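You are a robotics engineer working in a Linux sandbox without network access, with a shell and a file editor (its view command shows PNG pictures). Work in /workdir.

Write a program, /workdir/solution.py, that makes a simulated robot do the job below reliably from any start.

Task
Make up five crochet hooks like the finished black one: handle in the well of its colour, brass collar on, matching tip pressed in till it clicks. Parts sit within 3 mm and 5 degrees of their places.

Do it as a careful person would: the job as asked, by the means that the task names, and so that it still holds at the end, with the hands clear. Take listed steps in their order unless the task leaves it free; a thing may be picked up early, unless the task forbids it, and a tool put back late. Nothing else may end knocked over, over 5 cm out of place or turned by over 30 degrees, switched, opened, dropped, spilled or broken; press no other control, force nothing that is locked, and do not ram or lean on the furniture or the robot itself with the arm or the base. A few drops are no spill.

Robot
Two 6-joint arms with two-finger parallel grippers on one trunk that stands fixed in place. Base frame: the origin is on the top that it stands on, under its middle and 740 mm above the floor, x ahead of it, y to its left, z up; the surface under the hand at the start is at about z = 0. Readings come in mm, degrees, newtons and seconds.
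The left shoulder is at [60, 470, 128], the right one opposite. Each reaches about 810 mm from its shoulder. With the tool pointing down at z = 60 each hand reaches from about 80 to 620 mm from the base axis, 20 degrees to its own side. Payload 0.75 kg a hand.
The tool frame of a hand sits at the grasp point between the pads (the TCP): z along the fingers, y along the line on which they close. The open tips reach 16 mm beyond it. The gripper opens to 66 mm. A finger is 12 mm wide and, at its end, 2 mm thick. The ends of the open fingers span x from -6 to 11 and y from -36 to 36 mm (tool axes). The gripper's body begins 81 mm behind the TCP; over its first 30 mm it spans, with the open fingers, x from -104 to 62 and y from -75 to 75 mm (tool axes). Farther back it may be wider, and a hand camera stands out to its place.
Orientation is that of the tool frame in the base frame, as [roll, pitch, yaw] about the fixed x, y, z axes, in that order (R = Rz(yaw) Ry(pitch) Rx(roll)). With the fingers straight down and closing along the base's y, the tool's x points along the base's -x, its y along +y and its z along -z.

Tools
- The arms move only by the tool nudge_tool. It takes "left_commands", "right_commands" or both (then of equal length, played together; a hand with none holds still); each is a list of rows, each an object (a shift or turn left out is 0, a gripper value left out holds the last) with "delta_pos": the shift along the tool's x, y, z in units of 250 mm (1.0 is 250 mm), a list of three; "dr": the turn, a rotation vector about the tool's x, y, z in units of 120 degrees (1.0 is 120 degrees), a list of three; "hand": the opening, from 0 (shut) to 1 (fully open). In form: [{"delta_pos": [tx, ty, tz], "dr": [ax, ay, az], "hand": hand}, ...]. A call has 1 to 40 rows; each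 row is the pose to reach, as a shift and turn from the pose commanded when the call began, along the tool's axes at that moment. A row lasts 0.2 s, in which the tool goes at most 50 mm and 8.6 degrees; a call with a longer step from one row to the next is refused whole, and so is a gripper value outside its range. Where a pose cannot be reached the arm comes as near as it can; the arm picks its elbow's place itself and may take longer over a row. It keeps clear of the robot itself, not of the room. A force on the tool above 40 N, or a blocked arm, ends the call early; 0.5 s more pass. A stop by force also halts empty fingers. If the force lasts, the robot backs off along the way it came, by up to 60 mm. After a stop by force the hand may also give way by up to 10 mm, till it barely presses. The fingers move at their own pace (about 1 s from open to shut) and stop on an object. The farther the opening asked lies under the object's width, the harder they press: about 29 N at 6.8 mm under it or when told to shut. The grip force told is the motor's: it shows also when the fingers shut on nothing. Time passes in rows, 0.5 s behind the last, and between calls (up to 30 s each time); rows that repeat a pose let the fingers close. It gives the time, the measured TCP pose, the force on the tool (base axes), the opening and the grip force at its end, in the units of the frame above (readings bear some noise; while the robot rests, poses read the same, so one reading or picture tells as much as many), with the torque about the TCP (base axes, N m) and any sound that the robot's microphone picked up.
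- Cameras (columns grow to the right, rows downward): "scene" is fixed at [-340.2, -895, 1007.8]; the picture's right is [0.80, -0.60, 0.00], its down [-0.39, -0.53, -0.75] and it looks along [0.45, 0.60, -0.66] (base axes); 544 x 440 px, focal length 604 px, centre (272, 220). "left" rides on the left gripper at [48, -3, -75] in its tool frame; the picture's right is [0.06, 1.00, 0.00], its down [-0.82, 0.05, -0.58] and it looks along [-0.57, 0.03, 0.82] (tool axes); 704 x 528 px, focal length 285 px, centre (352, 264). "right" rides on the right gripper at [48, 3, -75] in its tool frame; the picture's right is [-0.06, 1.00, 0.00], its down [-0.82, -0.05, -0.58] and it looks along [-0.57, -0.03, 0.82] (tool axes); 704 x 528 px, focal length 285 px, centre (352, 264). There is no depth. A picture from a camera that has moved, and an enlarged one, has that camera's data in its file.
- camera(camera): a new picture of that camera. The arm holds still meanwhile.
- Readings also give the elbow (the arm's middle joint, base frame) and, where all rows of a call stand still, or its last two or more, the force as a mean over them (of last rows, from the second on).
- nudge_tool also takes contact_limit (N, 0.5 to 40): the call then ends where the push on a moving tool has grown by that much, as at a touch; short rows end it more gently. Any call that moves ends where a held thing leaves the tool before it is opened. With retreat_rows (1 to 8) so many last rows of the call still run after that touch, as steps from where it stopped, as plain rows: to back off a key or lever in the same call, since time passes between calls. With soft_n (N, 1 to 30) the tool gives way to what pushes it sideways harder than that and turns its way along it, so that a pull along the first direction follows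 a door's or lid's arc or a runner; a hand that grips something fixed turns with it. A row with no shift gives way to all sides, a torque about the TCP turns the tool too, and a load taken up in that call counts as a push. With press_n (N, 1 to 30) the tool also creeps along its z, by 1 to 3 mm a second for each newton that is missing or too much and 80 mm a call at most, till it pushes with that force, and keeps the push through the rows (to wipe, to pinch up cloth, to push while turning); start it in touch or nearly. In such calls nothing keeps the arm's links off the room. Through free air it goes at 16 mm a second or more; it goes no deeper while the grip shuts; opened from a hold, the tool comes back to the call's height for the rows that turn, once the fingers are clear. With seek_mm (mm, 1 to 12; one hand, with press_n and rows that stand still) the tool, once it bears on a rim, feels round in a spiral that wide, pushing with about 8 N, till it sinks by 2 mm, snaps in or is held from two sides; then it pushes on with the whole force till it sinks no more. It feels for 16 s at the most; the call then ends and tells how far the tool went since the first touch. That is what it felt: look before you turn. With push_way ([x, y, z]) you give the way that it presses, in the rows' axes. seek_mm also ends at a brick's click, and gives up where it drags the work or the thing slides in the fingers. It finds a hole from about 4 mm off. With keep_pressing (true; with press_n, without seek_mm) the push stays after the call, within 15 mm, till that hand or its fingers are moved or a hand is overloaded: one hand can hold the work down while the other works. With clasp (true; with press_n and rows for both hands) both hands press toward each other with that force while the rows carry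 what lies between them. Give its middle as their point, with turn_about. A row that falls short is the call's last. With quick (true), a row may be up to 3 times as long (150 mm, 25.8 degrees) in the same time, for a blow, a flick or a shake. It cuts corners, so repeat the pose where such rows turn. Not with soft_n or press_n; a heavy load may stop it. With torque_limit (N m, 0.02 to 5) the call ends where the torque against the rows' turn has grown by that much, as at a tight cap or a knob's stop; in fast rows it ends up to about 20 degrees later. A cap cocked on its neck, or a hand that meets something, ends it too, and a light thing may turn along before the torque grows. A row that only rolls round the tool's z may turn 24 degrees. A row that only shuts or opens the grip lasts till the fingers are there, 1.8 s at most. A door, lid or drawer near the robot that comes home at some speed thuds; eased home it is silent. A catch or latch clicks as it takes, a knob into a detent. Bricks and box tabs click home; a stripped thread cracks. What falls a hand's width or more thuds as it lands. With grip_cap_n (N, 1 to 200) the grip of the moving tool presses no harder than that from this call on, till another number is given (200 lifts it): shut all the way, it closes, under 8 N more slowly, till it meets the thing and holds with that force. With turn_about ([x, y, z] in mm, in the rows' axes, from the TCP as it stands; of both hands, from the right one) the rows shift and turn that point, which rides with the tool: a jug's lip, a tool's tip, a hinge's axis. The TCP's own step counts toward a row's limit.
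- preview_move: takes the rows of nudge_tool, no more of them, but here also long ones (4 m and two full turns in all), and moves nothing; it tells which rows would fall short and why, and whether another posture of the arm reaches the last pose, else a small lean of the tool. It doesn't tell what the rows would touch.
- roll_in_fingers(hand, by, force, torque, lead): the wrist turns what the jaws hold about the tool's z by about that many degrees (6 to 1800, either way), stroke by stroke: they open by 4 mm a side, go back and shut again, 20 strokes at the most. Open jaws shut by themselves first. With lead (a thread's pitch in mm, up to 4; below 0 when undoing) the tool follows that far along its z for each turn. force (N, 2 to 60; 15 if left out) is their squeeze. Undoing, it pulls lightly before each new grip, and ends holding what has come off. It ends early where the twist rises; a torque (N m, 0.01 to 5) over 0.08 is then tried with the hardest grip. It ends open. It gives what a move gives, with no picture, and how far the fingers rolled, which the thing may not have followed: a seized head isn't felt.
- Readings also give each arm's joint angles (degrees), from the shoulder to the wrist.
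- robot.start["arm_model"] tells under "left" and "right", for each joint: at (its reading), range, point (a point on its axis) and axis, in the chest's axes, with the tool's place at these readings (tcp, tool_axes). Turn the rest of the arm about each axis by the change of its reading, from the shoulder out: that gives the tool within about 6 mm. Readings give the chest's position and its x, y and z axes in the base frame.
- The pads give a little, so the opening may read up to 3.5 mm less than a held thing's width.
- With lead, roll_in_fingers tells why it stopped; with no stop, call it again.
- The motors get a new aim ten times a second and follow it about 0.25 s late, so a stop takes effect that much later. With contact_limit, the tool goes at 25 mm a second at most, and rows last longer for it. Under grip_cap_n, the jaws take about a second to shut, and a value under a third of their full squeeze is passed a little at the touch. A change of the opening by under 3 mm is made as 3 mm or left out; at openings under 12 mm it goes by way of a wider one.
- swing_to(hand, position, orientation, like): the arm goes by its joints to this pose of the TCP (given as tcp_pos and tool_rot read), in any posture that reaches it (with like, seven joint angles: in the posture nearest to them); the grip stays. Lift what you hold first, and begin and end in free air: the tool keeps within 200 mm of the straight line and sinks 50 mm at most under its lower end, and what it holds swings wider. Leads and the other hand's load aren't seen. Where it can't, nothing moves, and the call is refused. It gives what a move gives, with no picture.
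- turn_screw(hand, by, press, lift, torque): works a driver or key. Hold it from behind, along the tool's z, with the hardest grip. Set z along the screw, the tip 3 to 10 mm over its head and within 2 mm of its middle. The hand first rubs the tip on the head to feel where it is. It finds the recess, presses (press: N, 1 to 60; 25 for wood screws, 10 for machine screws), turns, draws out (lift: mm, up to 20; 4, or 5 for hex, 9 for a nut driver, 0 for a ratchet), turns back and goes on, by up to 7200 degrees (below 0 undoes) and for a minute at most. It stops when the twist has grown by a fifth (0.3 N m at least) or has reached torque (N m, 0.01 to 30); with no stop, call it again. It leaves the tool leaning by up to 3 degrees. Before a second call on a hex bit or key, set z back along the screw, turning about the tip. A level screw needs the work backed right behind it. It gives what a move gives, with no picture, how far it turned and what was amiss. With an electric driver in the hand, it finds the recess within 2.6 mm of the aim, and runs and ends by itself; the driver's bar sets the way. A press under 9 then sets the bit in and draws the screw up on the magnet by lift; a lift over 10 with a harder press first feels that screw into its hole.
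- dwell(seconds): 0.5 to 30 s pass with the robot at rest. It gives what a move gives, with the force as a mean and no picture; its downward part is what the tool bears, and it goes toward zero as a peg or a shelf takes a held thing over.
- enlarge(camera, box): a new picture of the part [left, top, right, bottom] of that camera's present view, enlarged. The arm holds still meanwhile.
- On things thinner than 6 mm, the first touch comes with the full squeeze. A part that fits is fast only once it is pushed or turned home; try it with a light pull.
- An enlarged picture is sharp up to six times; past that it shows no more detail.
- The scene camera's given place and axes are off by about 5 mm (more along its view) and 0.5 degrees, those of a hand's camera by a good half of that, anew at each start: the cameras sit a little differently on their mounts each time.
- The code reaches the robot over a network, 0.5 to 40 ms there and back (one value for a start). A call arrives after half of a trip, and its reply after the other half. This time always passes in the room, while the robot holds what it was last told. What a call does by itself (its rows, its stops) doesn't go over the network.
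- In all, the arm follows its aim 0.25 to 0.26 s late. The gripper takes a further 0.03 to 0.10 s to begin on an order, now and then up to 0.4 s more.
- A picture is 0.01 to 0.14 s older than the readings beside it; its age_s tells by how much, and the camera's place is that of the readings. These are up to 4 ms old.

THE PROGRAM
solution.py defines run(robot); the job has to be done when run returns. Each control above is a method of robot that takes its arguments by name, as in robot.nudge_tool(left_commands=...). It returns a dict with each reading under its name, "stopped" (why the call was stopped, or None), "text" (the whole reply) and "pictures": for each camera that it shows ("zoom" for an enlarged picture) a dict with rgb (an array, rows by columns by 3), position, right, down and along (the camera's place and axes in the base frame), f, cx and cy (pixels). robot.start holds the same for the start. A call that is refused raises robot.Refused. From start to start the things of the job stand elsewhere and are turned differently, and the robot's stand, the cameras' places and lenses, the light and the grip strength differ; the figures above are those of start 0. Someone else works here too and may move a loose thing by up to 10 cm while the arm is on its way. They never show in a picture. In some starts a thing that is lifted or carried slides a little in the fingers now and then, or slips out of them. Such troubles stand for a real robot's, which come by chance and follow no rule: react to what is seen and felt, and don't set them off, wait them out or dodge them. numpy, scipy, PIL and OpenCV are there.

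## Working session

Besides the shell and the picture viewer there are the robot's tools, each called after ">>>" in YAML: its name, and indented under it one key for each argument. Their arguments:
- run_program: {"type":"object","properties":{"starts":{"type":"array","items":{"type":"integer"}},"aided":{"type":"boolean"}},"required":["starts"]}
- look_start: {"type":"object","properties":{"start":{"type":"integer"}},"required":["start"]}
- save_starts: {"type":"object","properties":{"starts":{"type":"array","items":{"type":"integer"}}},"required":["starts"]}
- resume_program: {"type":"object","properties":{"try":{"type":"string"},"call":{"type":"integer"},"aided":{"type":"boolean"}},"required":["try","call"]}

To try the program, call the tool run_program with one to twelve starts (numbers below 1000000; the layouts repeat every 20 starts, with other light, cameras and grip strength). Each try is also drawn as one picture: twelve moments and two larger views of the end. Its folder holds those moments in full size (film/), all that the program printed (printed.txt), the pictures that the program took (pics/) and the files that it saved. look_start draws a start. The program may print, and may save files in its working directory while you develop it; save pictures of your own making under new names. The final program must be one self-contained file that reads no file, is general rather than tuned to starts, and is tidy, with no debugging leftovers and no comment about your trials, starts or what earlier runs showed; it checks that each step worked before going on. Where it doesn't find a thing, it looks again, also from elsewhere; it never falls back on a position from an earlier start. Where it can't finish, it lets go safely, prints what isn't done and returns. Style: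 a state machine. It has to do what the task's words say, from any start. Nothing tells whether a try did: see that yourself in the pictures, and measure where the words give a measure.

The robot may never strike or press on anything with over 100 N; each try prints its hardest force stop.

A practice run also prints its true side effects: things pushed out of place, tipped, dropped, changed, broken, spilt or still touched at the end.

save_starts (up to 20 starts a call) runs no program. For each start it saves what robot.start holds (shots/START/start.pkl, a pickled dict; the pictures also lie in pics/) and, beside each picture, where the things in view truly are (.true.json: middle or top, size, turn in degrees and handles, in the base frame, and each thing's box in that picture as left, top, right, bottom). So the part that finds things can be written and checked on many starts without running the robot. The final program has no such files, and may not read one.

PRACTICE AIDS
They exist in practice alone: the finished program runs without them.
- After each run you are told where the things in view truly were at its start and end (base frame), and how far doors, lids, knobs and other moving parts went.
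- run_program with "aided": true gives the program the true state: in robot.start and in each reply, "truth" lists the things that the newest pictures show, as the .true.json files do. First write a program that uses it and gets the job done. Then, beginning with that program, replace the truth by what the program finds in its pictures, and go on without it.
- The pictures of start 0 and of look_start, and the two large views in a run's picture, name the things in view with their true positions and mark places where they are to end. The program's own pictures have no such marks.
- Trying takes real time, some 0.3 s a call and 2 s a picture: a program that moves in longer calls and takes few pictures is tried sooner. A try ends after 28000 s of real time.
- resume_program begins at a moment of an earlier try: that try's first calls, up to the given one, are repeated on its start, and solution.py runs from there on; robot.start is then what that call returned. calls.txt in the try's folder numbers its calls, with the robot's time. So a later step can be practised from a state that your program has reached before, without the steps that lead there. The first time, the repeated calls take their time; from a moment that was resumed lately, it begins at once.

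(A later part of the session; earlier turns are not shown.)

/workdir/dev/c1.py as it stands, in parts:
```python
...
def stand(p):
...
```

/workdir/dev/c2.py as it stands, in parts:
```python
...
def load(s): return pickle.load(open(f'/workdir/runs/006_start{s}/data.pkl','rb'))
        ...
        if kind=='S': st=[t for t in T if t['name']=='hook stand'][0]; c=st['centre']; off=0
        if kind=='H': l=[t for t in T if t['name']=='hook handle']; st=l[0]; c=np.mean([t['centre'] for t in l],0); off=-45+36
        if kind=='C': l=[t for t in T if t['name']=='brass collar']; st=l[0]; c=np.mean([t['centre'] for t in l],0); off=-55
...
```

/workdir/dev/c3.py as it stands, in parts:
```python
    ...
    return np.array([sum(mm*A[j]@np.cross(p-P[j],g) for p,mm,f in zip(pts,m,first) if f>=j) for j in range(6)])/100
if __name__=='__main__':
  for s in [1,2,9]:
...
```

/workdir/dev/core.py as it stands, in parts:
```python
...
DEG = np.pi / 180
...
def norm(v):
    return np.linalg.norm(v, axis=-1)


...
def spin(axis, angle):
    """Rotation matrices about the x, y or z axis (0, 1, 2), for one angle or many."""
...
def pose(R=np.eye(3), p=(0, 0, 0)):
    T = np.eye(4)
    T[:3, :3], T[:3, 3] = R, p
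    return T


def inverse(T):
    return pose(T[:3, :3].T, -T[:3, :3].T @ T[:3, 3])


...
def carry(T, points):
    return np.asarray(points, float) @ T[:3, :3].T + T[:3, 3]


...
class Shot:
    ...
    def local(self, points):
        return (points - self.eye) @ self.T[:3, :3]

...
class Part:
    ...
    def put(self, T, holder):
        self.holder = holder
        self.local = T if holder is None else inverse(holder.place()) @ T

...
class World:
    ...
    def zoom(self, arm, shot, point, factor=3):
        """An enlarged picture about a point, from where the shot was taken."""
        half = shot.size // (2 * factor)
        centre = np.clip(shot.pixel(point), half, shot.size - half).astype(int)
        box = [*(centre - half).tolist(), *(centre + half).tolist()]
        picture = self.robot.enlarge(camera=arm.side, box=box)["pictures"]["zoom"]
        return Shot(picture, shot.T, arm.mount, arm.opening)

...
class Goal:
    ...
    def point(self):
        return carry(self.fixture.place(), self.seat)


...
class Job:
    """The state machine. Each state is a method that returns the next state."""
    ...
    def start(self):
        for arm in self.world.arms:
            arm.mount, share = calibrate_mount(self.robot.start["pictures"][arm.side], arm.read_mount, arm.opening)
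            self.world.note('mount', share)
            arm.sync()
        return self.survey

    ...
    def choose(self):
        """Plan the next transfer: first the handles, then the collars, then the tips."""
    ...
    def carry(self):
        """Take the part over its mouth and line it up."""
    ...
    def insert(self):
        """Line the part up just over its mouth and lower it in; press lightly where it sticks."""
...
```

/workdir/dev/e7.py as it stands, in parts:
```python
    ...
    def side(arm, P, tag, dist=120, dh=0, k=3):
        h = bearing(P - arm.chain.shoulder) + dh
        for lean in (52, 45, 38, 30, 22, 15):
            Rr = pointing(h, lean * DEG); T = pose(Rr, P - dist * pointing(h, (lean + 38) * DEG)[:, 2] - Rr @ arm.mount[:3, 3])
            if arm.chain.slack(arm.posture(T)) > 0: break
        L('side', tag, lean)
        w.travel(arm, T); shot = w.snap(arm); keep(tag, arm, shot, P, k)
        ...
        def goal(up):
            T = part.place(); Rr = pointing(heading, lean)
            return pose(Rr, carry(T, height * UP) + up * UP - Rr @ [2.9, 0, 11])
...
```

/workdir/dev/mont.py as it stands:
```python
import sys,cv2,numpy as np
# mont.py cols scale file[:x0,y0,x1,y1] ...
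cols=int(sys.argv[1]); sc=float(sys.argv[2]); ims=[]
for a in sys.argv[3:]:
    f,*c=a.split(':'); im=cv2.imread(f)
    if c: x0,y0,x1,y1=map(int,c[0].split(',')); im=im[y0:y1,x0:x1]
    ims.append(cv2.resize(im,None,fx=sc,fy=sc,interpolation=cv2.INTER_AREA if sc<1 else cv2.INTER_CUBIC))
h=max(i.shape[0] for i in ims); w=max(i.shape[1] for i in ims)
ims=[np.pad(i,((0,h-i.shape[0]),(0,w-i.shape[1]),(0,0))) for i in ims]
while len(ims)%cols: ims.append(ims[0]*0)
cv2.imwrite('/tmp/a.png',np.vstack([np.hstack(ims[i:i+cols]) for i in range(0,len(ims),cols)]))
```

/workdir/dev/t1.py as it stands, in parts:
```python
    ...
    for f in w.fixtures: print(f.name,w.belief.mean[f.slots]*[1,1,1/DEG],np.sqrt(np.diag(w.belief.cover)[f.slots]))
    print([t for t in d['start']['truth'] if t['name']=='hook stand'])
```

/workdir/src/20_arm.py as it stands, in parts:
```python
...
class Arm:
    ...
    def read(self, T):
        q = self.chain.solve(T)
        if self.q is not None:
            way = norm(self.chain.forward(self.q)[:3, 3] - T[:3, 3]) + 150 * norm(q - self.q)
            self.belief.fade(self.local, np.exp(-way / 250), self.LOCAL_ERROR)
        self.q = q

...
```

```bash
cd /workdir; cat > dev/ins.py <<'E'
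import sys,re
f,pat=sys.argv[1],sys.argv[2]
on=False
for l in open(f):
    if 'STATE' in l:
        on = pat in l and any(k in l for k in ('insert','press','release','check'))
        if on: print(l.strip())
        continue
    if not on: continue
    if l.strip().startswith('mv'):
        m=re.search(r'lag (\[.*?\]) F (\[.*?\]) w (\S+) \S+(.*)',l); last='lag %s F %s w %s %s'%(m[1],m[2],m[3],m[4].strip()[:90])
    elif l.strip().startswith(('left','pressed')):
        print('  ',re.sub(r'\].*\|.*',']',l.strip())[:40].ljust(40),last); last=''
    elif l.strip().startswith(('check','TROUBLE','held')): print('  ',l.strip()[:100])
E
python3 - <<'E'
import re
s=open('/workdir/dev/ins.py').read().replace("on=False\n","on=False;last=''\n"); open('/workdir/dev/ins.py','w').write(s)
E
for c in blue yellow red; do python3 dev/ins.py runs/017_start1/log.txt "$c tip"; done
```

```text
STATE insert ('right', 'blue tip')
   left [-0.46  0.39 12.85] 0.0             lag [-0.01  0.31  0.08  0.19 -0.06  0.06] F [1.6 2.9 4.5] w 7.5 
   left [-0.09 -0.25 10.53] 0               lag [-0.01 -0.34  0.12  0.02 -0.06 -0.12] F [-0.8 -1.1  7.3] w 7.5 
   left [1.69 1.74 6.01] 0                  lag [-0.02 -0.27 -0.62 -0.04  0.22  0.16] F [ 6.3  8.2 17. ] w 7.5 
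   left [1.38 0.4  4.29] 0                  lag [-0.03 -0.18 -0.23 -0.13  0.07  0.06] F [ 4.1  6.7 12.7] w 7.5 
   left [2.21 2.01 3.74] 0                  lag [-0.04  0.01 -0.07 -0.07 -0.17  0.05] F [ 6.1  6.5 11.7] w 7.5 
STATE press ('right', 'blue tip')
   pressed 6 [1.5  1.35 2.7 ]               lag [-0.02 -0.39 -0.45 -0.09  0.01  0.07] F [ 2.4  3.8 13.4] w 7.5 
   pressed 10 [1.4  1.05 2.6 ]              lag [-0.03 -0.91 -0.63 -0.12 -0.01  0.06] F [ 2.4  3.  17.1] w 7.5 
   pressed 14 [1.26 0.9  2.49]              lag [-0.04 -1.18 -0.97 -0.14  0.12  0.06] F [ 2.2  5.3 20.5] w 7.7 
   pressed 18 [0.96 1.   1.99]              lag [ 0.   -1.59 -1.17 -0.16  0.06  0.1 ] F [ 6.   6.5 25.4] w 7.7 
   pressed 22 [0.43 0.15 0.37]              lag [-0.01 -2.02 -1.05 -0.18 -0.16  0.09] F [ 4.7  6.5 26.7] w 7.7 
   pressed 26 [-0.04 -0.66 -0.75]           lag [-0.03 -2.3  -1.15 -0.19 -0.12  0.08] F [ 4.7  5.5 27.9] w 7.7 
   pressed 30 [-0.3  -1.35 -3.9 ]           lag [-0.02 -2.3  -1.41 -0.29  0.04  0.12] F [ 4.7  4.6 27.4] w 7.7 
   pressed 34 [-0.33 -1.7  -5.82]           lag [-0.04 -2.95 -1.45 -0.31 -0.05  0.1 ] F [-1.1 -0.8 30.5] w 7.7 
   pressed 38 [ 0.1  -1.72 -5.69]  row 3 (r lag [-0.  0.  0.  0.  0. -0.] F [-0.3 -1.1  1.3] w 7.7 stopped in row 3 (right hand): the force on the tool passed its limit at 40 N (the reading
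STATE release ('right', 'blue tip')
STATE check ('right', 'blue tip')
   check blue tip None
STATE insert ('right', 'yellow tip')
   left [-0.4   0.28 12.95] 0.0             lag [-0.08  0.18  0.27  0.18 -0.45 -0.2 ] F [1.6 2.9 2.9] w 5.7 
   left [-1.22 -1.08  6.92] 0               lag [-0.05  0.06  0.28  0.17 -0.15 -0.15] F [-1.2 -3.2  1.4] w 5.7 
   left [-1.07 -2.07  6.27] 3               lag [-0.05  1.47 -0.19  0.01  0.39 -0.03] F [ 6.8 10.9  6.3] w 5.7 
   left [-0.86 -2.25  6.19] 6               lag [-0.02 -0.5  -0.3  -0.13  0.13  0.04] F [ 0.7  2.7 14.3] w 5.7 
   left [-1.17 -1.72  6.11] 9               lag [-0.06 -0.67 -0.49 -0.27  0.18  0.03] F [ 2.2  3.6 18.9] w 5.7 
   left [-1.28 -1.93  6.11] 12              lag [-0.07 -0.93 -0.65 -0.28  0.23  0.12] F [ 2.4  3.4 21.8] w 5.7 
   left [-1.28 -1.83  6.  ] 15              lag [-0.06 -1.1  -0.88 -0.3   0.31  0.13] F [ 3.7  6.5 25.5] w 5.7 
STATE press ('right', 'yellow tip')
   pressed 6 [-1.22 -1.99  6.  ]            lag [-0.14 -0.58 -0.4  -0.17  0.22 -0.31] F [ 1.9  2.3 16.7] w 5.7 
   pressed 10 [-1.17 -2.03  6.01]           lag [-0.08 -0.84 -0.7  -0.29  0.28 -0.22] F [ 1.2  0.6 17.8] w 5.7 
   pressed 14 [-1.22 -2.27  5.72]           lag [-0.08 -1.25 -0.8  -0.34  0.14 -0.2 ] F [ 0.8  1.5 21.9] w 5.7 
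   pressed 18 [-2.11 -3.29  3.79]           lag [-0.06 -1.45 -0.7  -0.33 -0.02 -0.18] F [ 4.5  6.9 27.1] w 5.7 
   pressed 22 [-2.2  -3.49  3.49]           lag [-0.06 -1.77 -0.89 -0.35 -0.02 -0.2 ] F [ 2.2  3.6 25.8] w 5.7 
   pressed 26 [-2.83 -4.75  2.27]           lag [-0.03 -2.08 -0.89 -0.43 -0.01 -0.15] F [ 1.2  1.6 26. ] w 5.7 
   pressed 30 [-3.52 -6.19  0.13]           lag [-0.03 -2.27 -0.82 -0.48 -0.02  0.02] F [ 0.3  0.7 27.3] w 5.7 
   pressed 34 [-3.68 -6.56 -1.29]           lag [-0.02 -2.45 -1.02 -0.53  0.09  0.32] F [ 2.7  1.  33.7] w 5.7 
   pressed 38 [-3.79 -6.67 -1.4 ]           lag [-0.02 -2.94 -1.25 -0.54  0.19 -0.01] F [ 1.4  0.3 38.8] w 5.7 
STATE release ('right', 'yellow tip')
STATE check ('right', 'yellow tip')
   check yellow tip None
STATE insert ('right', 'red tip')
   left [ 0.54  0.05 12.85] 0.0             lag [ 0.05  1.66  0.13 -0.15  0.12 -0.05] F [ 4.3  9.5 -0.4] w 4.7 
   left [ 0.72  0.58 10.21] 0               lag [ 0.06  1.35 -0.25 -0.16  0.33 -0.04] F [ 4.4 11.9  4.3] w 4.7 
   left [0.72 1.02 6.94] 0                  lag [ 0.1   1.29 -0.39 -0.17  0.4   0.01] F [ 5.6 11.2  6.6] w 4.7 
   left [0.76 0.78 6.35] 3                  lag [ 0.09 -0.67 -0.19 -0.21  0.17  0.02] F [ 0.4  1.1 12.1] w 4.7 
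   left [0.63 0.32 5.83] 6                  lag [ 0.06 -0.48 -0.31 -0.19  0.19  0.11] F [ 0.8  4.9 12.5] w 4.7 
   left [0.8  0.73 4.85] 3                  lag [ 0.11 -0.73 -0.32 -0.27  0.07  0.07] F [ 0.9 -1.1 12.5] w 4.7 
   left [0.8  0.73 4.75] 6                  lag [ 0.11 -0.47 -0.09 -0.25  0.02  0.09] F [ 0.2  1.4 12.4] w 4.7 
   left [0.9  0.83 4.65] 9                  lag [ 0.1  -0.63 -0.32 -0.27  0.03  0.08] F [-0.1  0.2 13.4] w 4.7 
   left [0.48 0.74 4.53] 12                 lag [ 0.   -0.87 -0.51 -0.06  0.06  0.02] F [-0.7  0.3 15.6] w 4.7 
   left [ 0.14 -0.25  1.05] 9               lag [-0.04 -0.64 -0.48 -0.03 -0.04 -0.03] F [-1.1  0.2 12.1] w 4.7 
STATE press ('right', 'red tip')
   pressed 6 [ 0.   -0.3   0.94]            lag [-0.04 -0.48 -0.1   0.03  0.02 -0.04] F [ 0.4  0.5 12.5] w 4.7 
   pressed 10 [ 0.11 -0.4   0.94]           lag [-0.06 -0.82 -0.37  0.01  0.07 -0.06] F [ 0.4  1.2 16.5] w 4.7 
   pressed 14 [ 0.24 -0.15  0.75]           lag [-0.04 -1.09 -0.6  -0.03 -0.03 -0.04] F [ 2.5  5.1 21.6] w 4.7 
   pressed 18 [ 0.39 -0.38  0.65]           lag [-0.02 -1.36 -0.86 -0.15  0.01  0.02] F [ 2.3  4.7 25.1] w 4.7 
   pressed 22 [ 0.55 -1.22 -0.55]           lag [-0.03 -1.66 -0.85 -0.27 -0.17  0.04] F [ 2.8  6.6 27.2] w 4.7 
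   pressed 26 [ 0.26 -1.8  -1.16]           lag [ 0.03 -1.89 -1.02 -0.37 -0.13  0.03] F [ 3.2  4.4 28.2] w 4.7 
   pressed 30 [ 0.09 -2.51 -2.39]           lag [-0.03 -2.08 -1.15 -0.34 -0.11 -0.04] F [ 0.6  4.  27.1] w 4.8 
   pressed 34 [-0.45 -3.21 -4.96]           lag [-0.07 -2.15 -1.24 -0.24 -0.11 -0.1 ] F [ 0.9  4.8 30.1] w 4.8 
   pressed 38 [-0.38 -2.71 -4.83]  row 4 (r lag [ 0.  0.  0. -0. -0.  0.] F [-0.3  0.1  4.7] w 4.7 stopped in row 4 (right hand): the force on the tool passed its limit at 40 N (the reading
STATE release ('right', 'red tip')
STATE check ('right', 'red tip')
   check red tip [ 0.36 -0.52 -0.26]
```

```bash
cd /workdir; python3 dev/ins.py runs/017_start0/log.txt "blue tip"; grep -n -i "click\|sound\|thud" runs/017_start*/log.txt | cut -c1-60,150-330 | head
```

```text
STATE insert ('right', 'blue tip')
   left [-0.14  0.29 14.02] 0.0             lag [-0.02  0.28 -0.16  0.    0.25  0.03] F [ -4.9 -10.9   0.5] w 7.5 
   left [-0.07  0.71 12.73] 3.0             lag [ 0.   -0.15 -0.35 -0.03  0.33  0.06] F [ -7.7 -17.    2.4] w 7.5 
   left [ 0.09  1.01 12.42] 6.0             lag [ 0.02 -0.2  -0.52 -0.07  0.15  0.37] F [ 4.5  7.2 14.7] w 7.5 
   left [-0.25  0.53 11.53] 3.0             lag [-0.01 -0.44 -0.58  0.01 -0.01 -0.15] F [ 5.2 13.9 19.9] w 7.5 
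   left [-0.15  0.43 11.63] 6.0             lag [-0.02 -0.21 -0.35  0.03  0.03 -0.17] F [-0.9 -0.5 10.2] w 7.5 
   left [-0.26  0.46 11.53] 9.0             lag [-0.   -0.53 -0.55 -0.01 -0.02 -0.22] F [ 4.   9.9 18.6] w 7.5 
   left [-0.51  0.24 11.44] 12.0            lag [-0.01 -0.83 -0.78  0.03  0.03  0.2 ] F [ 6.1 13.9 22.7] w 7.5 
   left [-0.46  0.07 10.84] 9.0             lag [-0.   -1.28 -0.68 -0.03 -0.29  0.13] F [ 5.3 10.  21.1] w 7.5 
   left [-0.35 -0.13 10.75] 12.0            lag [ 0.03 -0.82 -0.46 -0.15 -0.21  0.05] F [ 4.9  8.7 20.1] w 7.5 
   left [-1.04 -0.19 10.15] 15.0            lag [ 0.04 -1.21 -0.48 -0.04 -0.36 -0.34] F [ 7.8 14.8 23.5] w 7.5 
STATE insert ('right', 'blue tip')
   TROUBLE the arm was stopped
runs/017_start1/log.txt:1140:    mv r t 899.1 n 9 at [ 237.00   ['heard: thud']
```

```bash
cd /workdir; grep -E "held .* tip|fit .* tip|STATE (take|insert) .*tip" runs/017_start1/log.txt | sed -n '/take.*yellow/,/insert.*red/p' | cut -c1-150; grep -E "held .* tip" runs/017_start[01]/log.txt | cut -c10-120 | grep -v yellow
```

```text
   STATE take ('right', 'yellow tip')
   fit v105.jpg yellow tip share 1.0 11 bias -0.14 [-0.77 -0.01  2.13] [ 0.02 -0.7   0.  ]
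   held yellow tip [ 2.25 -0.01 13.16] [ 0.02  0.01 -1.  ]
   fit v106.jpg yellow tip share 1.0 11 bias 0.07 [-0.3   0.01  0.85] [ 0.03 -0.09  0.  ]
   held yellow tip [ 1.94 -0.01 14.01] [ 0.02  0.01 -1.  ]
   fit v107.jpg yellow tip share 0.73 11 bias -0.27 [-0.71 -0.02  3.16] [ 0.01 -0.69  0.  ]
   held yellow tip [ 1.2  -0.02 17.16] [ 0.03  0.01 -1.  ]
   STATE insert ('right', 'yellow tip')
   fit v108.jpg red tip share 1.0 16 bias -0.13 [ 2.06  0.27 -0.09] [ 0.    0.03 -0.  ]
   fit v109.jpg red tip share 1.0 17 bias -0.13 [ 0.    0.1  -0.11] [-0.02 -0.02  0.  ]
   fit v110.jpg red tip share 1.0 20 bias -0.13 [-0.44 -0.63 -0.27] [-0.18  0.19 -0.  ]
   STATE take ('right', 'red tip')
   fit v111.jpg red tip share 1.0 9 bias -0.02 [-0.55  0.01  1.68] [-0.01 -0.59 -0.  ]
   held red tip [ 1.7   0.   11.73] [ 0.03  0.01 -1.  ]
   fit v112.jpg red tip share 1.0 9 bias -0.03 [ 0.03  0.05 -0.42] [-0.02  0.09 -0.  ]
   held red tip [ 1.73  0.05 11.31] [ 0.02  0.01 -1.  ]
   fit v113.jpg red tip share 0.88 8 bias -0.17 [-0.52 -0.01 -1.52] [0.01 0.3  0.  ]
   held red tip [1.22 0.05 9.79] [ 0.02  0.01 -1.  ]
   STATE insert ('right', 'red tip')
start0/log.txt:   held purple tip [ 2.44 -0.08 10.01] [-0.15  0.   -0.99]
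start0/log.txt:   held purple tip [ 1.57 -0.43 13.29] [-0.12  0.   -0.99]
start0/log.txt:   held purple tip [ 2.72 -0.19 11.45] [-0.09  0.   -1.  ]
start0/log.txt:   held blue tip [ 3.4  -0.08 10.12] [-0.16 -0.01 -0.99]
start0/log.txt:   held blue tip [ 3.98 -0.12 10.77] [-0.1 -0.  -1. ]
start0/log.txt:   held blue tip [ 4.27 -0.11  5.44] [-0.08 -0.   -1.  ]
start0/log.txt:   held blue tip [ 4.15 -0.11  3.82] [-0.07 -0.   -1.  ]
start0/log.txt:   held blue tip [ 4.45 -0.09  6.72] [-0.07 -0.   -1.  ]
start1/log.txt:   held purple tip [ 3.35 -0.06 11.1 ] [-0.16 -0.   -0.99]
start1/log.txt:   held purple tip [ 4.23 -0.06 10.71] [-0.09 -0.   -1.  ]
start1/log.txt:   held purple tip [ 4.25 -0.1  10.97] [-0.09 -0.   -1.  ]
start1/log.txt:   held blue tip [ 1.79 -0.04 12.42] [ 0.02  0.   -1.  ]
start1/log.txt:   held blue tip [ 1.79 -0.04 12.42] [ 0.02  0.   -1.  ]
start1/log.txt:   held blue tip [ 1.88 -0.01 10.69] [ 0.01  0.   -1.  ]
start1/log.txt:   held green tip [ 2.32  0.16 11.63] [ 0.02  0.02 -1.  ]
start1/log.txt:   held green tip [ 1.36  0.21 14.83] [ 0.03  0.02 -1.  ]
start1/log.txt:   held green tip [ 1.18  0.15 11.95] [ 0.02  0.02 -1.  ]
start1/log.txt:   held red tip [ 1.7   0.   11.73] [ 0.03  0.01 -1.  ]
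start1/log.txt:   held red tip [ 1.73  0.05 11.31] [ 0.02  0.01 -1.  ]
start1/log.txt:   held red tip [1.22 0.05 9.79] [ 0.02  0.01 -1.  ]
```

```bash
cd /workdir; r=runs/017_start1; python3 dev/mont.py 4 1 $r/v105.jpg:330,150,730,600 $r/v107.jpg:330,150,730,600 $r/v113.jpg:330,150,730,600 $r/v087.jpg:330,150,730,600 $r/v104.jpg:330,150,730,600 $r/v106.jpg:330,150,730,600 $r/v111.jpg:330,150,730,600 $r/v085.jpg:330,150,730,600
```

```text
(no output)
```

View /tmp/a.png

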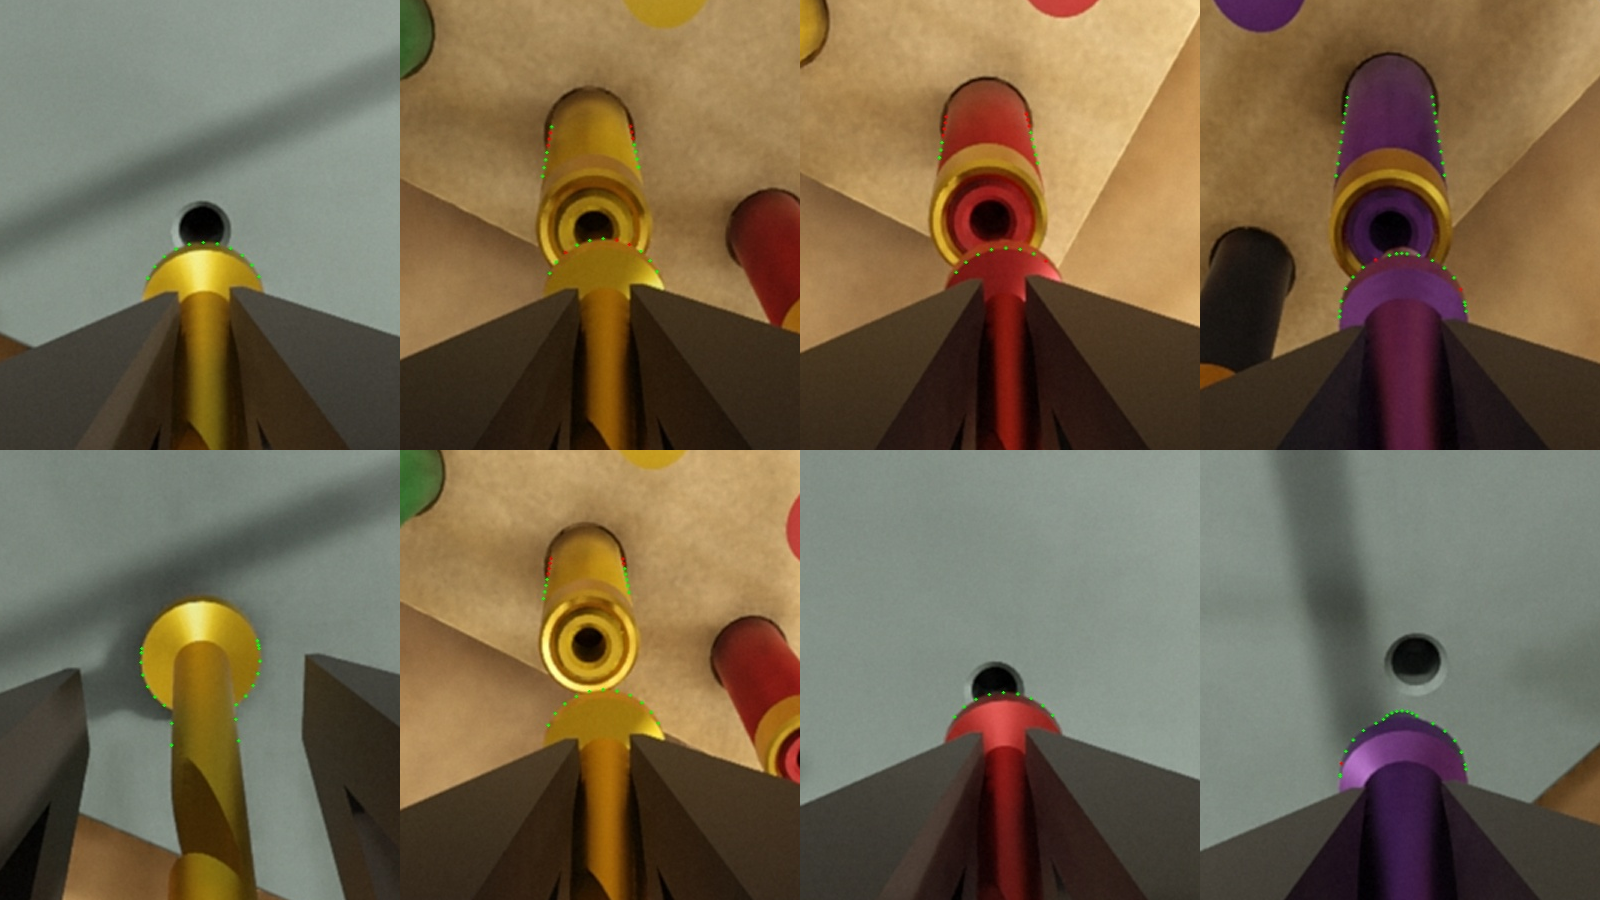

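```bash
cd /workdir; python3 - <<'E'
import pickle,cv2,numpy as np
ims=[]
for f in ('runs/011_start1/zoom.pkl',):
    Z=pickle.load(open(f,'rb'))
    for i,z in enumerate(Z):
        print(i,z[0],z[1].shape,z[3])
E
```

```text
0 black (528, 704, 3) 1141.2
1 black (528, 704, 3) 1141.2
2 brass collar above (528, 704, 3) 1141.2
3 brass collar (528, 704, 3) 1141.2
4 blue tip above (528, 704, 3) 1141.2
5 blue tip (528, 704, 3) 1141.2
6 green handle above (528, 704, 3) 1141.2
7 green handle (528, 704, 3) 1141.2
8 green handle (528, 704, 3) 1141.2
9 tips (528, 704, 3) 570.6
```

```bash
cd /workdir; python3 - <<'E'
import pickle,cv2,numpy as np
Z=pickle.load(open('runs/011_start1/zoom.pkl','rb'))
c=lambda i,x0,y0,x1,y1,s:cv2.resize(Z[i][1][y0:y1,x0:x1,::-1],None,fx=s,fy=s,interpolation=cv2.INTER_CUBIC)
cv2.imwrite('/tmp/a.png',np.hstack([c(5,252,130,452,430,3),c(0,252,130,452,430,3),c(9,200,120,500,420,3)[:, :600]]))
for i in (0,5): print(np.degrees(np.arcsin(-Z[i][2][2,2])))
E
```

```text
16.751789927625364
3.040303404124771
```

View /tmp/a.png

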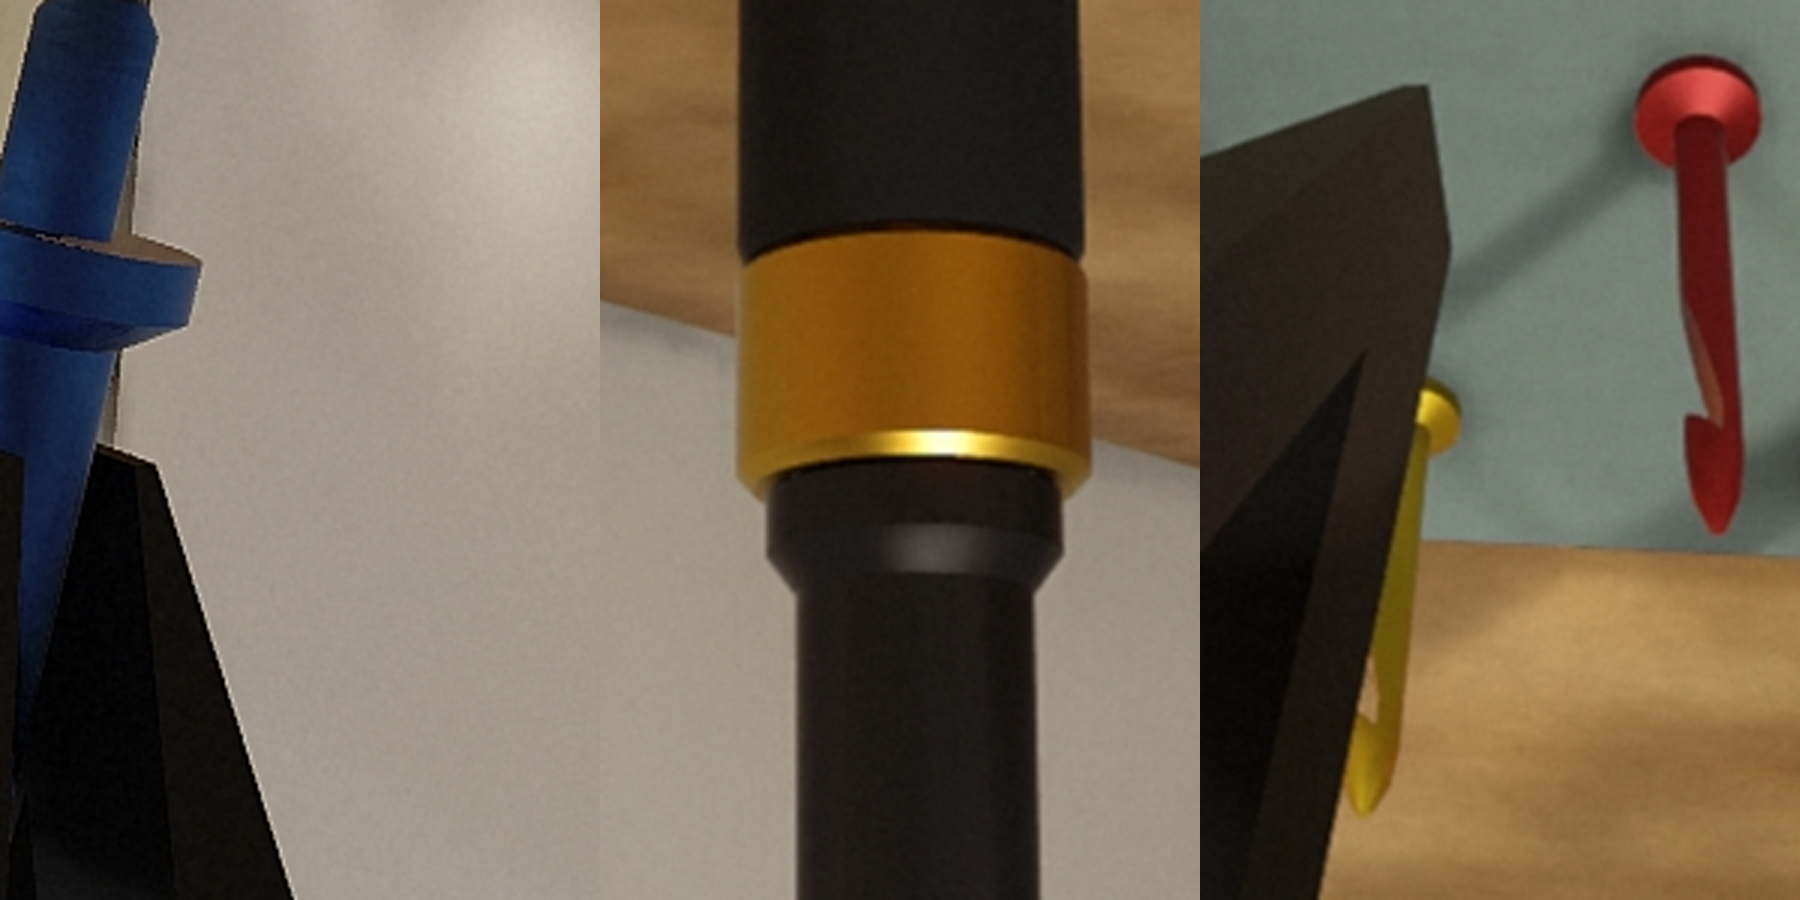

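```bash
cd /workdir; python3 - <<'E'
import pickle,cv2,numpy as np
Z=pickle.load(open('runs/011_start1/zoom.pkl','rb'))
im=Z[5][1][:,:,::-1]
M=cv2.getRotationMatrix2D((270,210),11.5,5); M[:,2]+=(np.array([450,650])-[270,210])
o=cv2.warpAffine(np.clip(im*1.6,0,255).astype('uint8'),M,(900,900),flags=cv2.INTER_CUBIC)
for k in range(0,900,50):
    cv2.line(o,(0,k),(12,k),(0,0,255)); cv2.line(o,(k,0),(k,12),(0,0,255))
cv2.imwrite('/tmp/a.png',o)
E
grep -o '"name": "hook tip", [^}]*' shots/1/pics/*right*.true.json | head -2; grep -o '"name": "finished[^}]*' -r shots/*/pics/*.json | head -2
```

```text
"name": "hook tip", "centre": [285.0, -414.0, 46.0], "size": [15.0, 15.0, 76.0], "yaw": -85.0, "tilt": 0, "foot_top_z": [8.0, 84.0], "box": [231, 94, 259, 113]
"name": "hook tip", "centre": [343.0, -445.0, 46.0], "size": [15.0, 15.0, 76.0], "yaw": -85.0, "tilt": 0, "foot_top_z": [8.0, 84.0], "box": [216, 149, 244, 175]
```

View /tmp/a.png

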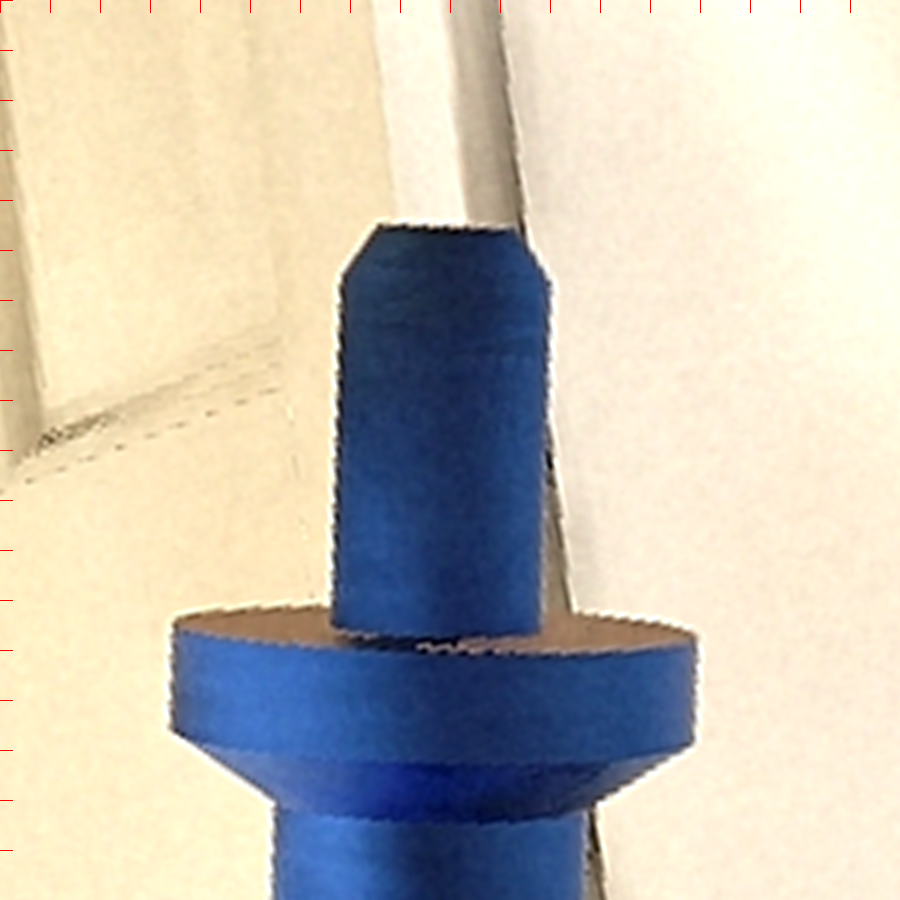

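```bash
cd /workdir; grep -m1 "fix .*handle board" runs/017_start1/log.txt;  grep "fix .*handle board" runs/017_start1/log.txt | tail -1; grep "fix .*tip board" runs/017_start1/log.txt | tail -1; python3 - <<'E'
import pickle,numpy as np
s=pickle.load(open('shots/1/start.pkl','rb')); print(s['arm_model']['right']['range'])
E
grep -B6 -m1 "TROUBLE" runs/017_start2/log.txt | cut -c1-170; grep "plan" runs/017_start2/log.txt | tail -6;  grep -B5 -m1 "TROUBLE" runs/017_start3/log.txt | cut -c1-170; grep plan runs/017_start3/log.txt; grep -B12 -m1 "TROUBLE the yellow" runs/017_start1/log.txt | cut -c1-170;  grep -A6 -m1 "TROUBLE the yellow" runs/017_start1/log.txt | cut -c1-170
```

```text
   fix left handle board True 0.98 0.81 [290.  177.    1.4]
   fix left handle board False 1.0 0.23 [281.97 175.12   1.44]
   fix right tip board False 1.0 0.5 [ 281.17 -413.62   -1.48]
[[-175.0, 175.0], [-104.0, 70.0], [0.0, 0.0], [2.0, 178.0], [-175.0, 175.0], [-105.0, 126.0], [-175.0, 175.0]]
   left [0.76 0.   2.44] 0
    mv l t 161.0 n 4 at [ 236.6  -145.01   98.42] lag [0.18 0.32 0.26 0.15 0.13 0.1 ] F [ 3.5 -6.1  6.3] w 16.6 21.9   
   left [0.9  0.09 0.53] 0
   STATE release ('left', 'blue handle')
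    mv l t 161.9 n 2 at [ 236.6  -145.11   98.32] lag [ 0.05  1.74 -0.01  0.17  0.55 -0.01] F [-3.1 10.5 -3. ] w 16.6 22.0   
    mv l t 163.7 n 3 at [ 237.31 -144.32   98.82] lag [ 0.09  1.65  0.01  0.36  0.71 -0.25] F [-7.1 16.9 -4.1] w 31.7 0.0   
   TROUBLE out of reach
   plan right brass collar blue 0.01 0.0 345.0 270.0
   plan right brass collar green 0.0 0.0 0.0 270.0
   plan right brass collar yellow 0.01 0.0 30.0 270.0
   plan left brass collar red inf 0.0 0.0 None
   plan left brass collar red inf 0.0 0.0 None
   plan left brass collar red inf 0.0 0.0 None
    mv l t 214.3 n 9 at [279.19 240.49 121.27] lag [-0.2   1.45  0.91  0.3   0.22 -0.84] F [ 2.7 -0.3 -9.4] w 16.3 32.6   
   fix left handle board False 0.96 0.77 [336.15 183.38  -1.46]
   fit v028.jpg yellow handle share 1.0 42 bias -0.04 [1.72 0.07 1.44] [ 0.11 -1.84 -0.07]
   held yellow handle [ 4.24  0.07 11.57] [-0.55  0.   -0.84]
   STATE carry ('left', 'yellow handle')
   TROUBLE out of reach
   plan right green handle green 5.96 30.0 60.0 240.0
   plan left red handle red 9.75 36.0 0.0 90.0
   plan left blue handle blue 10.53 36.0 285.0 90.0
   plan left yellow handle yellow 10.29 36.0 345.0 90.0
   fit v003.jpg brass collar share 0.2 46 bias 0.33 [ 1.17  6.   -0.  ] [ 0.15 -0.26 -0.  ]
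   found brass collar [ 219.04 -322.08   18.91] [1.19]
   STATE choose None
   plan right yellow handle yellow 0.11 0.0 60.0 75.0
   STATE approach ('right', 'yellow handle')
   travel right 323.35 [73.  45.1]
    mv r t 91.3 n 15 at [ 257.6  -179.48  162.76] lag [-0.25  0.06  0.82 -0.08  0.37  0.2 ] F [ -6.1 -10.3  -3.8] w 35.0 0.1   
   fix right stand False 0.96 0.78 [ 312.54 -130.95    0.41]
   fit v004.jpg yellow handle share 0.04 53 bias -0.95 [ 0.58  1.58 -0.  ] [-0.16  0.05 -0.  ]
   fit v004.jpg yellow handle share 0.13 53 bias -0.4 [-0.51  0.4  -0.01] [ 0.21  0.03 -0.  ]
   fit v004.jpg yellow handle share 0.13 52 bias -0.71 [-0.68  0.9   0.  ] [ 0.21 -0.16  0.  ]
   fit v004.jpg yellow handle share 0.33 58 bias 0.05 [-1.08  0.41 -0.05] [0.8  0.43 0.  ]
   TROUBLE the yellow handle is not where it was
   TROUBLE the yellow handle is not where it was
   STATE recover ('right', 'yellow handle')
   STATE choose ('right', 'yellow handle')
   STATE survey ('right', 'yellow handle')
   travel right 463.76 [73. 73.]
    mv r t 96.1 n 19 at [ 331.25 -517.18  265.76] lag [ 0.17  1.41  0.86  0.03 -0.19  0.15] F [ 0.9  0.4 -8.1] w 35.0 0.2   
   travel left 479.17 [73. 73.]
```

```bash
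cd /workdir; cat > dev/t2.py <<'E'
import sys,pickle,time; sys.path.insert(0,'/workdir/dev')
from core import *
np.set_printoptions(suppress=True,precision=1,linewidth=200)
L=pickle.load(open('/workdir/dev/lay.pkl','rb'))
def get(s,n): return [t for t in L[s] if t['name']==n]
def rel(s,n,c,yaw): return carry(inverse(pose(spin(2,yaw),[*c,0])),np.mean([t['centre'] for t in get(s,n)],0))
RA=rel(1,'hook handle',(281.97,175.12),-98*DEG); TR=rel(1,'brass collar',(281.17,-413.62),-85*DEG)
class Fake:
    class Refused(Exception): pass
    def __init__(s,start): s.start=start
def make(s,seed=None):
    j=Job(Fake(pickle.load(open(f'/workdir/shots/{s}/start.pkl','rb')))); w=j.world
    if seed is not None:
        rng=np.random.default_rng(seed)
        for a in w.arms: w.belief.mean[a.offsets]=rng.normal(0,.02,6)
    st=get(s,'hook stand')[0]; w.belief.mean[w.stand.slots]=[*st['centre'][:2],st['yaw']*DEG]
    for f,n,r in ((w.rack,'hook handle',RA),(w.tray,'brass collar',TR)):
        ts=get(s,n); yaw=ts[0]['yaw']*DEG; c=np.mean([t['centre'] for t in ts],0)-spin(2,yaw)@r
        w.belief.mean[f.slots]=[*c[:2],yaw]
    for f in w.fixtures: f.found=True
    for ps,n,f,z in ((w.handles.values(),'hook handle',w.rack,6),(w.collars,'brass collar',w.tray,19),(w.tips.values(),'hook tip',w.tray,7.5)):
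        for p,t in zip(ps,get(s,n)): p.put(pose(p=[*t['centre'][:2],z]),f)
    return j
if __name__=='__main__':
  for s in map(int,sys.argv[1:]):
    j=make(s,s); w=j.world; out=[]; t=time.time()
    while True:
        try:
            if j.choose()!=j.approach: break
        except Trouble as e: out.append('FAIL '+str(e)); break
        m=j.move; p=m.part
        out.append('%s%s%s%s:%d/%.0f'%(m.arm.side[0].upper(),p.kind[0],p.colour[0] if p.kind!='collar' else '','' if m.goal.colour else '*',round(m.lean/DEG),m.cost))
        if p.kind=='handle': w.holes.append(p.local[:3,3].copy())
        p.put(pose(p=m.goal.point()),m.goal.fixture)
        if m.goal.colour: j.hooks[m.goal.colour][p.kind],p.fitted=p,True
        else: w.holes=[h for h in w.holes if norm(h-m.goal.seat)>5]
    print(s,' '.join(out),'%.0fs'%(time.time()-t),flush=True)
E
(python3 dev/t2.py 0 1 2 3 4 5 6 7 8 9 > /tmp/o1 &  python3 dev/t2.py 10 11 12 13 14 15 16 17 18 19 > /tmp/o2; wait); cat /tmp/o1 /tmp/o2
```

```text
0 Lhy:0/0 Lhg:0/0 Lhr:0/0 Lhb:12/1 Lhp:12/2 Rc:12/2 Rc:12/1 Rc:12/1 Rc:12/1 Rc:0/1 Rtp:12/2 Rtb:12/1 Rtg:12/1 Rty:12/1 Rtr:12/1 21s
1 Rhg:22/4 Lhb:30/6 Lhr:30/7 Lhy:30/7 Lhp:30/9 Rc:12/2 Rc:0/0 Rc:0/0 Rc:0/0 Rc:0/0 Rtp:12/2 Rtb:0/1 Rtg:12/1 Rty:0/1 Rtr:0/1 45s
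2 Rhg:30/6 Lhb:30/7 Lhp:30/11 Lhy*:0/12 Rhy:30/6 Lhr*:0/12 Rhr:30/6 Rc:0/2 Rc:0/0 Rc:0/0 Rc:0/0 Rc:0/0 Rtp:0/2 Rtb:0/2 Rtg:0/2 Rty:0/2 Rtr:0/2 27s
3 Rhg:30/6 Lhb:36/10 Lhy:36/10 Lhr*:0/12 Rhr:30/6 Lhp*:0/14 Rhp:30/8 Rc:0/1 Rc:0/0 Rc:0/0 Rc:0/0 Rc:0/0 Rtp:0/1 Rtb:0/1 Rtg:0/1 Rty:0/1 Rtr:0/1 36s
4  0s
5 Rhg:12/1 Rhb:22/3 Rhp:22/5 Rhr:30/7 Lhy*:0/8 Rhy:12/2 Rc:0/1 Rc:0/0 Rc:0/0 Rc:0/0 Rc:0/0 Rtp:0/2 Rtb:0/2 Rtg:0/2 Rty:0/2 Rtr:0/1 36s
6 Rhg:12/1 Rhp:22/4 Rhb:22/4 Rhy:22/5 Lhr*:12/8 Rhr:12/1 Rc:0/1 Rc:0/0 Rc:0/0 Rc:0/0 Rc:0/0 Rtp:0/1 Rtb:0/1 Rtg:0/1 Rty:0/1 Rtr:0/1 54s
7 Rhg:22/3 Lhb:22/4 Rhp:30/8 Lhr*:0/9 Rhr:22/3 Lhy*:0/9 Rhy:22/3 Rc:0/1 Rc:0/0 Rc:0/0 Rc:0/0 Rc:0/0 Rtp:0/2 Rtb:0/2 Rtg:0/2 Rty:0/2 Rtr:0/2 71s
8 Rhg:22/5 Lhb:36/10 Lhr*:0/11 Rhr:22/5 Lhy*:0/11 Rhy:22/5 Lhp*:0/12 Rhp:22/6 Rc:0/1 Rc:0/0 Rc:0/0 Rc:0/0 Rc:0/0 Rtp:0/2 Rtb:0/1 Rtg:0/2 Rty:0/1 Rtr:0/1 54s
9 Rhg:22/4 Lhr:22/5 Rhb:30/7 Lhy:30/7 Rhp:30/9 Rc:0/1 Rc:0/0 Rc:0/0 Rc:0/0 Rc:12/1 Rtp:0/1 Rtb:0/1 Rtg:0/1 Rty:0/1 Rtr:0/2 49s
10 Rhg:0/0 Rhb:12/2 Rhp:12/3 Rhr:22/4 Rhy:22/4 Rc:0/1 Rc:0/0 Rc:0/0 Rc:0/0 Rc:0/0 Rtp:0/2 Rtb:0/2 Rtg:0/2 Rty:0/2 Rtr:0/1 26s
11 Rhg:22/5 Lhb:22/5 Lhr*:0/11 Rhr:22/5 Lhy*:0/11 Rhy:22/5 Rhp:36/11 Rc:0/1 Rc:0/0 Rc:0/0 Rc:0/0 Rc:12/1 Rtp:0/2 Rtb:0/2 Rtg:0/2 Rty:0/2 Rtr:0/2 37s
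12 Lhr:12/1 Lhy:22/3 Rhg:22/4 Rhb:36/9 Rhp:36/11 Rc:0/1 Rc:0/0 Rc:0/0 Rc:12/1 Rc:12/2 Rtp:0/1 Rtb:0/1 Rtg:0/1 Rty:0/2 Rtr:12/3 24s
13 Lhr:22/3 Lhy:22/5 Rhg:30/6 Lhb:30/10 Lhp*:0/14 Rhp:30/8 Rc:0/1 Rc:0/0 Rc:0/0 Rc:0/0 Rc:12/1 Rtp:0/1 Rtb:0/1 Rtg:0/1 Rty:0/1 Rtr:0/2 28s
14 Lhb:22/3 Lhy:22/3 Lhg:22/4 Lhr:22/5 Lhp:22/5 Rc:12/2 Rc:0/1 Rc:0/0 Rc:0/0 Rc:0/0 Rtp:12/3 Rtb:12/2 Rtg:12/1 Rty:0/1 Rtr:0/1 19s
15 Lhr:12/1 Lhy:12/1 Lhg:12/2 Lhb:12/3 Lhp:22/4 Rc:12/2 Rc:0/0 Rc:0/0 Rc:0/0 Rc:0/0 Rtp:12/2 Rtb:12/1 Rtg:12/1 Rty:0/1 Rtr:0/0 16s
16 Rhg:22/4 Lhb:22/4 Lhy:30/8 Lhp:30/8 Lhr*:0/10 Rhr:22/4 Rc:0/1 Rc:0/0 Rc:0/0 Rc:12/1 Rc:12/2 Rtp:0/1 Rtb:0/1 Rtg:0/1 Rty:0/3 Rtr:12/5 53s
17 Rhg:30/6 Lhb:36/9 Lhr*:0/12 Rhr:30/6 Lhy*:0/13 Rhy:30/7 Lhp:36/14 Rc:0/1 Rc:0/0 Rc:0/0 Rc:0/0 Rc:12/1 Rtp:0/1 Rtb:0/1 Rtg:0/1 Rty:0/1 Rtr:0/2 43s
18 Rhg:22/3 Rhp:30/6 Lhr:30/7 Rhb:30/8 Lhy*:0/9 Rhy:22/3 Rc:12/2 Rc:0/0 Rc:0/0 Rc:0/0 Rc:0/0 Rtp:0/1 Rtb:0/1 Rtg:12/1 Rty:0/1 Rtr:0/0 78s
19 Rhg:12/2 Rhp:30/6 Lhr:30/7 Rhb:30/7 Lhy*:0/8 Rhy:12/2 Rc:0/1 Rc:0/0 Rc:0/0 Rc:0/0 Rc:0/1 Rtp:0/1 Rtb:0/1 Rtg:0/1 Rty:0/1 Rtr:0/1 52s
```

```bash
cd /workdir; for s in 0 1 2; do grep "found " runs/017_start$s/log.txt | cut -c10-100 | grep -v "tip\b"; echo; done; python3 - <<'E'
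import pickle
L=pickle.load(open('/workdir/dev/lay.pkl','rb')); print([t['name'] for t in L[4]])
E
```

```text
red handle [369.64 208.28   5.93] [1.55, 1.07, 1.01]
green handle [264.16 137.07   6.03] [1.2, 0.87, 1.13, 0.85]
blue handle [358.49 149.4    5.95] [1.51, 1.14, 1.44]
purple handle [276.   193.36   6.07] [1.44, 1.24]
brass collar [ 279.43 -473.09   18.93] [1.11, 1.1, 1.26, 0.97, 0.96, 0.93]
brass collar [ 284.29 -520.95   18.96] [1.11, 1.1, 0.97, 0.96, 0.93]
brass collar [ 275.05 -425.84   18.94] [1.1, 0.97, 0.96, 0.93]
brass collar [ 266.05 -331.84   18.95] [0.97, 0.96, 0.93]
brass collar [287.47  -0.15  39.02] [0.93, 0.86, 0.9, 0.86]
yellow handle [286.37 252.47   5.96] [1.55, 1.17]
brass collar [ 266.64 -377.85   18.95] [0.84, 0.84, 0.83, 0.83]

red handle [328.24 192.7    6.01] [1.55, 1.22]
green handle [224.56 119.56   5.98] [1.22, 0.92, 0.81]
blue handle [318.28 133.41   5.97] [1.39, 1.1, 1.08, 1.28]
purple handle [234.78 178.65   6.  ] [1.11, 1.3]
yellow handle [ 255.28 -175.48   10.99] [1.04]
brass collar [ 231.12 -466.12   18.93] [1.27, 1.3, 1.28, 1.24, 1.27, 1.19, 1.07]
brass collar [ 223.04 -370.13   18.97] [1.27, 1.28, 1.24, 1.27, 1.19, 1.07]
brass collar [ 235.   -513.75   18.93] [1.27, 1.24, 1.19, 1.07]
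brass collar [ 227.01 -418.22   18.98] [1.24, 1.19, 1.07]
brass collar [ 219.04 -322.08   18.91] [1.19]
yellow handle [246.78 241.46   6.  ] [1.53, 1.27]

red handle [384.43 230.78   5.92] [1.55, 0.93]
green handle [305.19 130.13   5.94] [1.36, 0.91, 1.31]
blue handle [391.57 170.85   5.9 ] [1.55, 0.9, 0.85, 1.42]
purple handle [297.3  190.73   6.  ] [1.54, 1.14]
brass collar [ 273.55 -321.07   18.94] [1.11, 1.08, 1.13, 0.95, 0.95]
brass collar [ 237.61 -509.39   18.95] [1.11, 1.08, 0.95, 0.95]
brass collar [ 246.5  -462.1    18.92] [1.08, 0.95, 0.95]
brass collar [ 264.23 -370.43   18.93] [0.95, 0.95]
brass collar [ 195.79 -116.63   39.02] [0.92, 0.9, 0.88, 0.9, 0.81]
yellow handle [293.92 247.18   5.97] [1.55, 1.22]

['hook stand', 'hook handle', 'brass collar', 'hook handle', 'brass collar', 'hook handle', 'brass collar', 'brass collar', 'hook handle', 'brass collar', 'hook tip', 'hook tip', 'hook tip', 'hook tip', 'hook tip', 'hook tip board']
```

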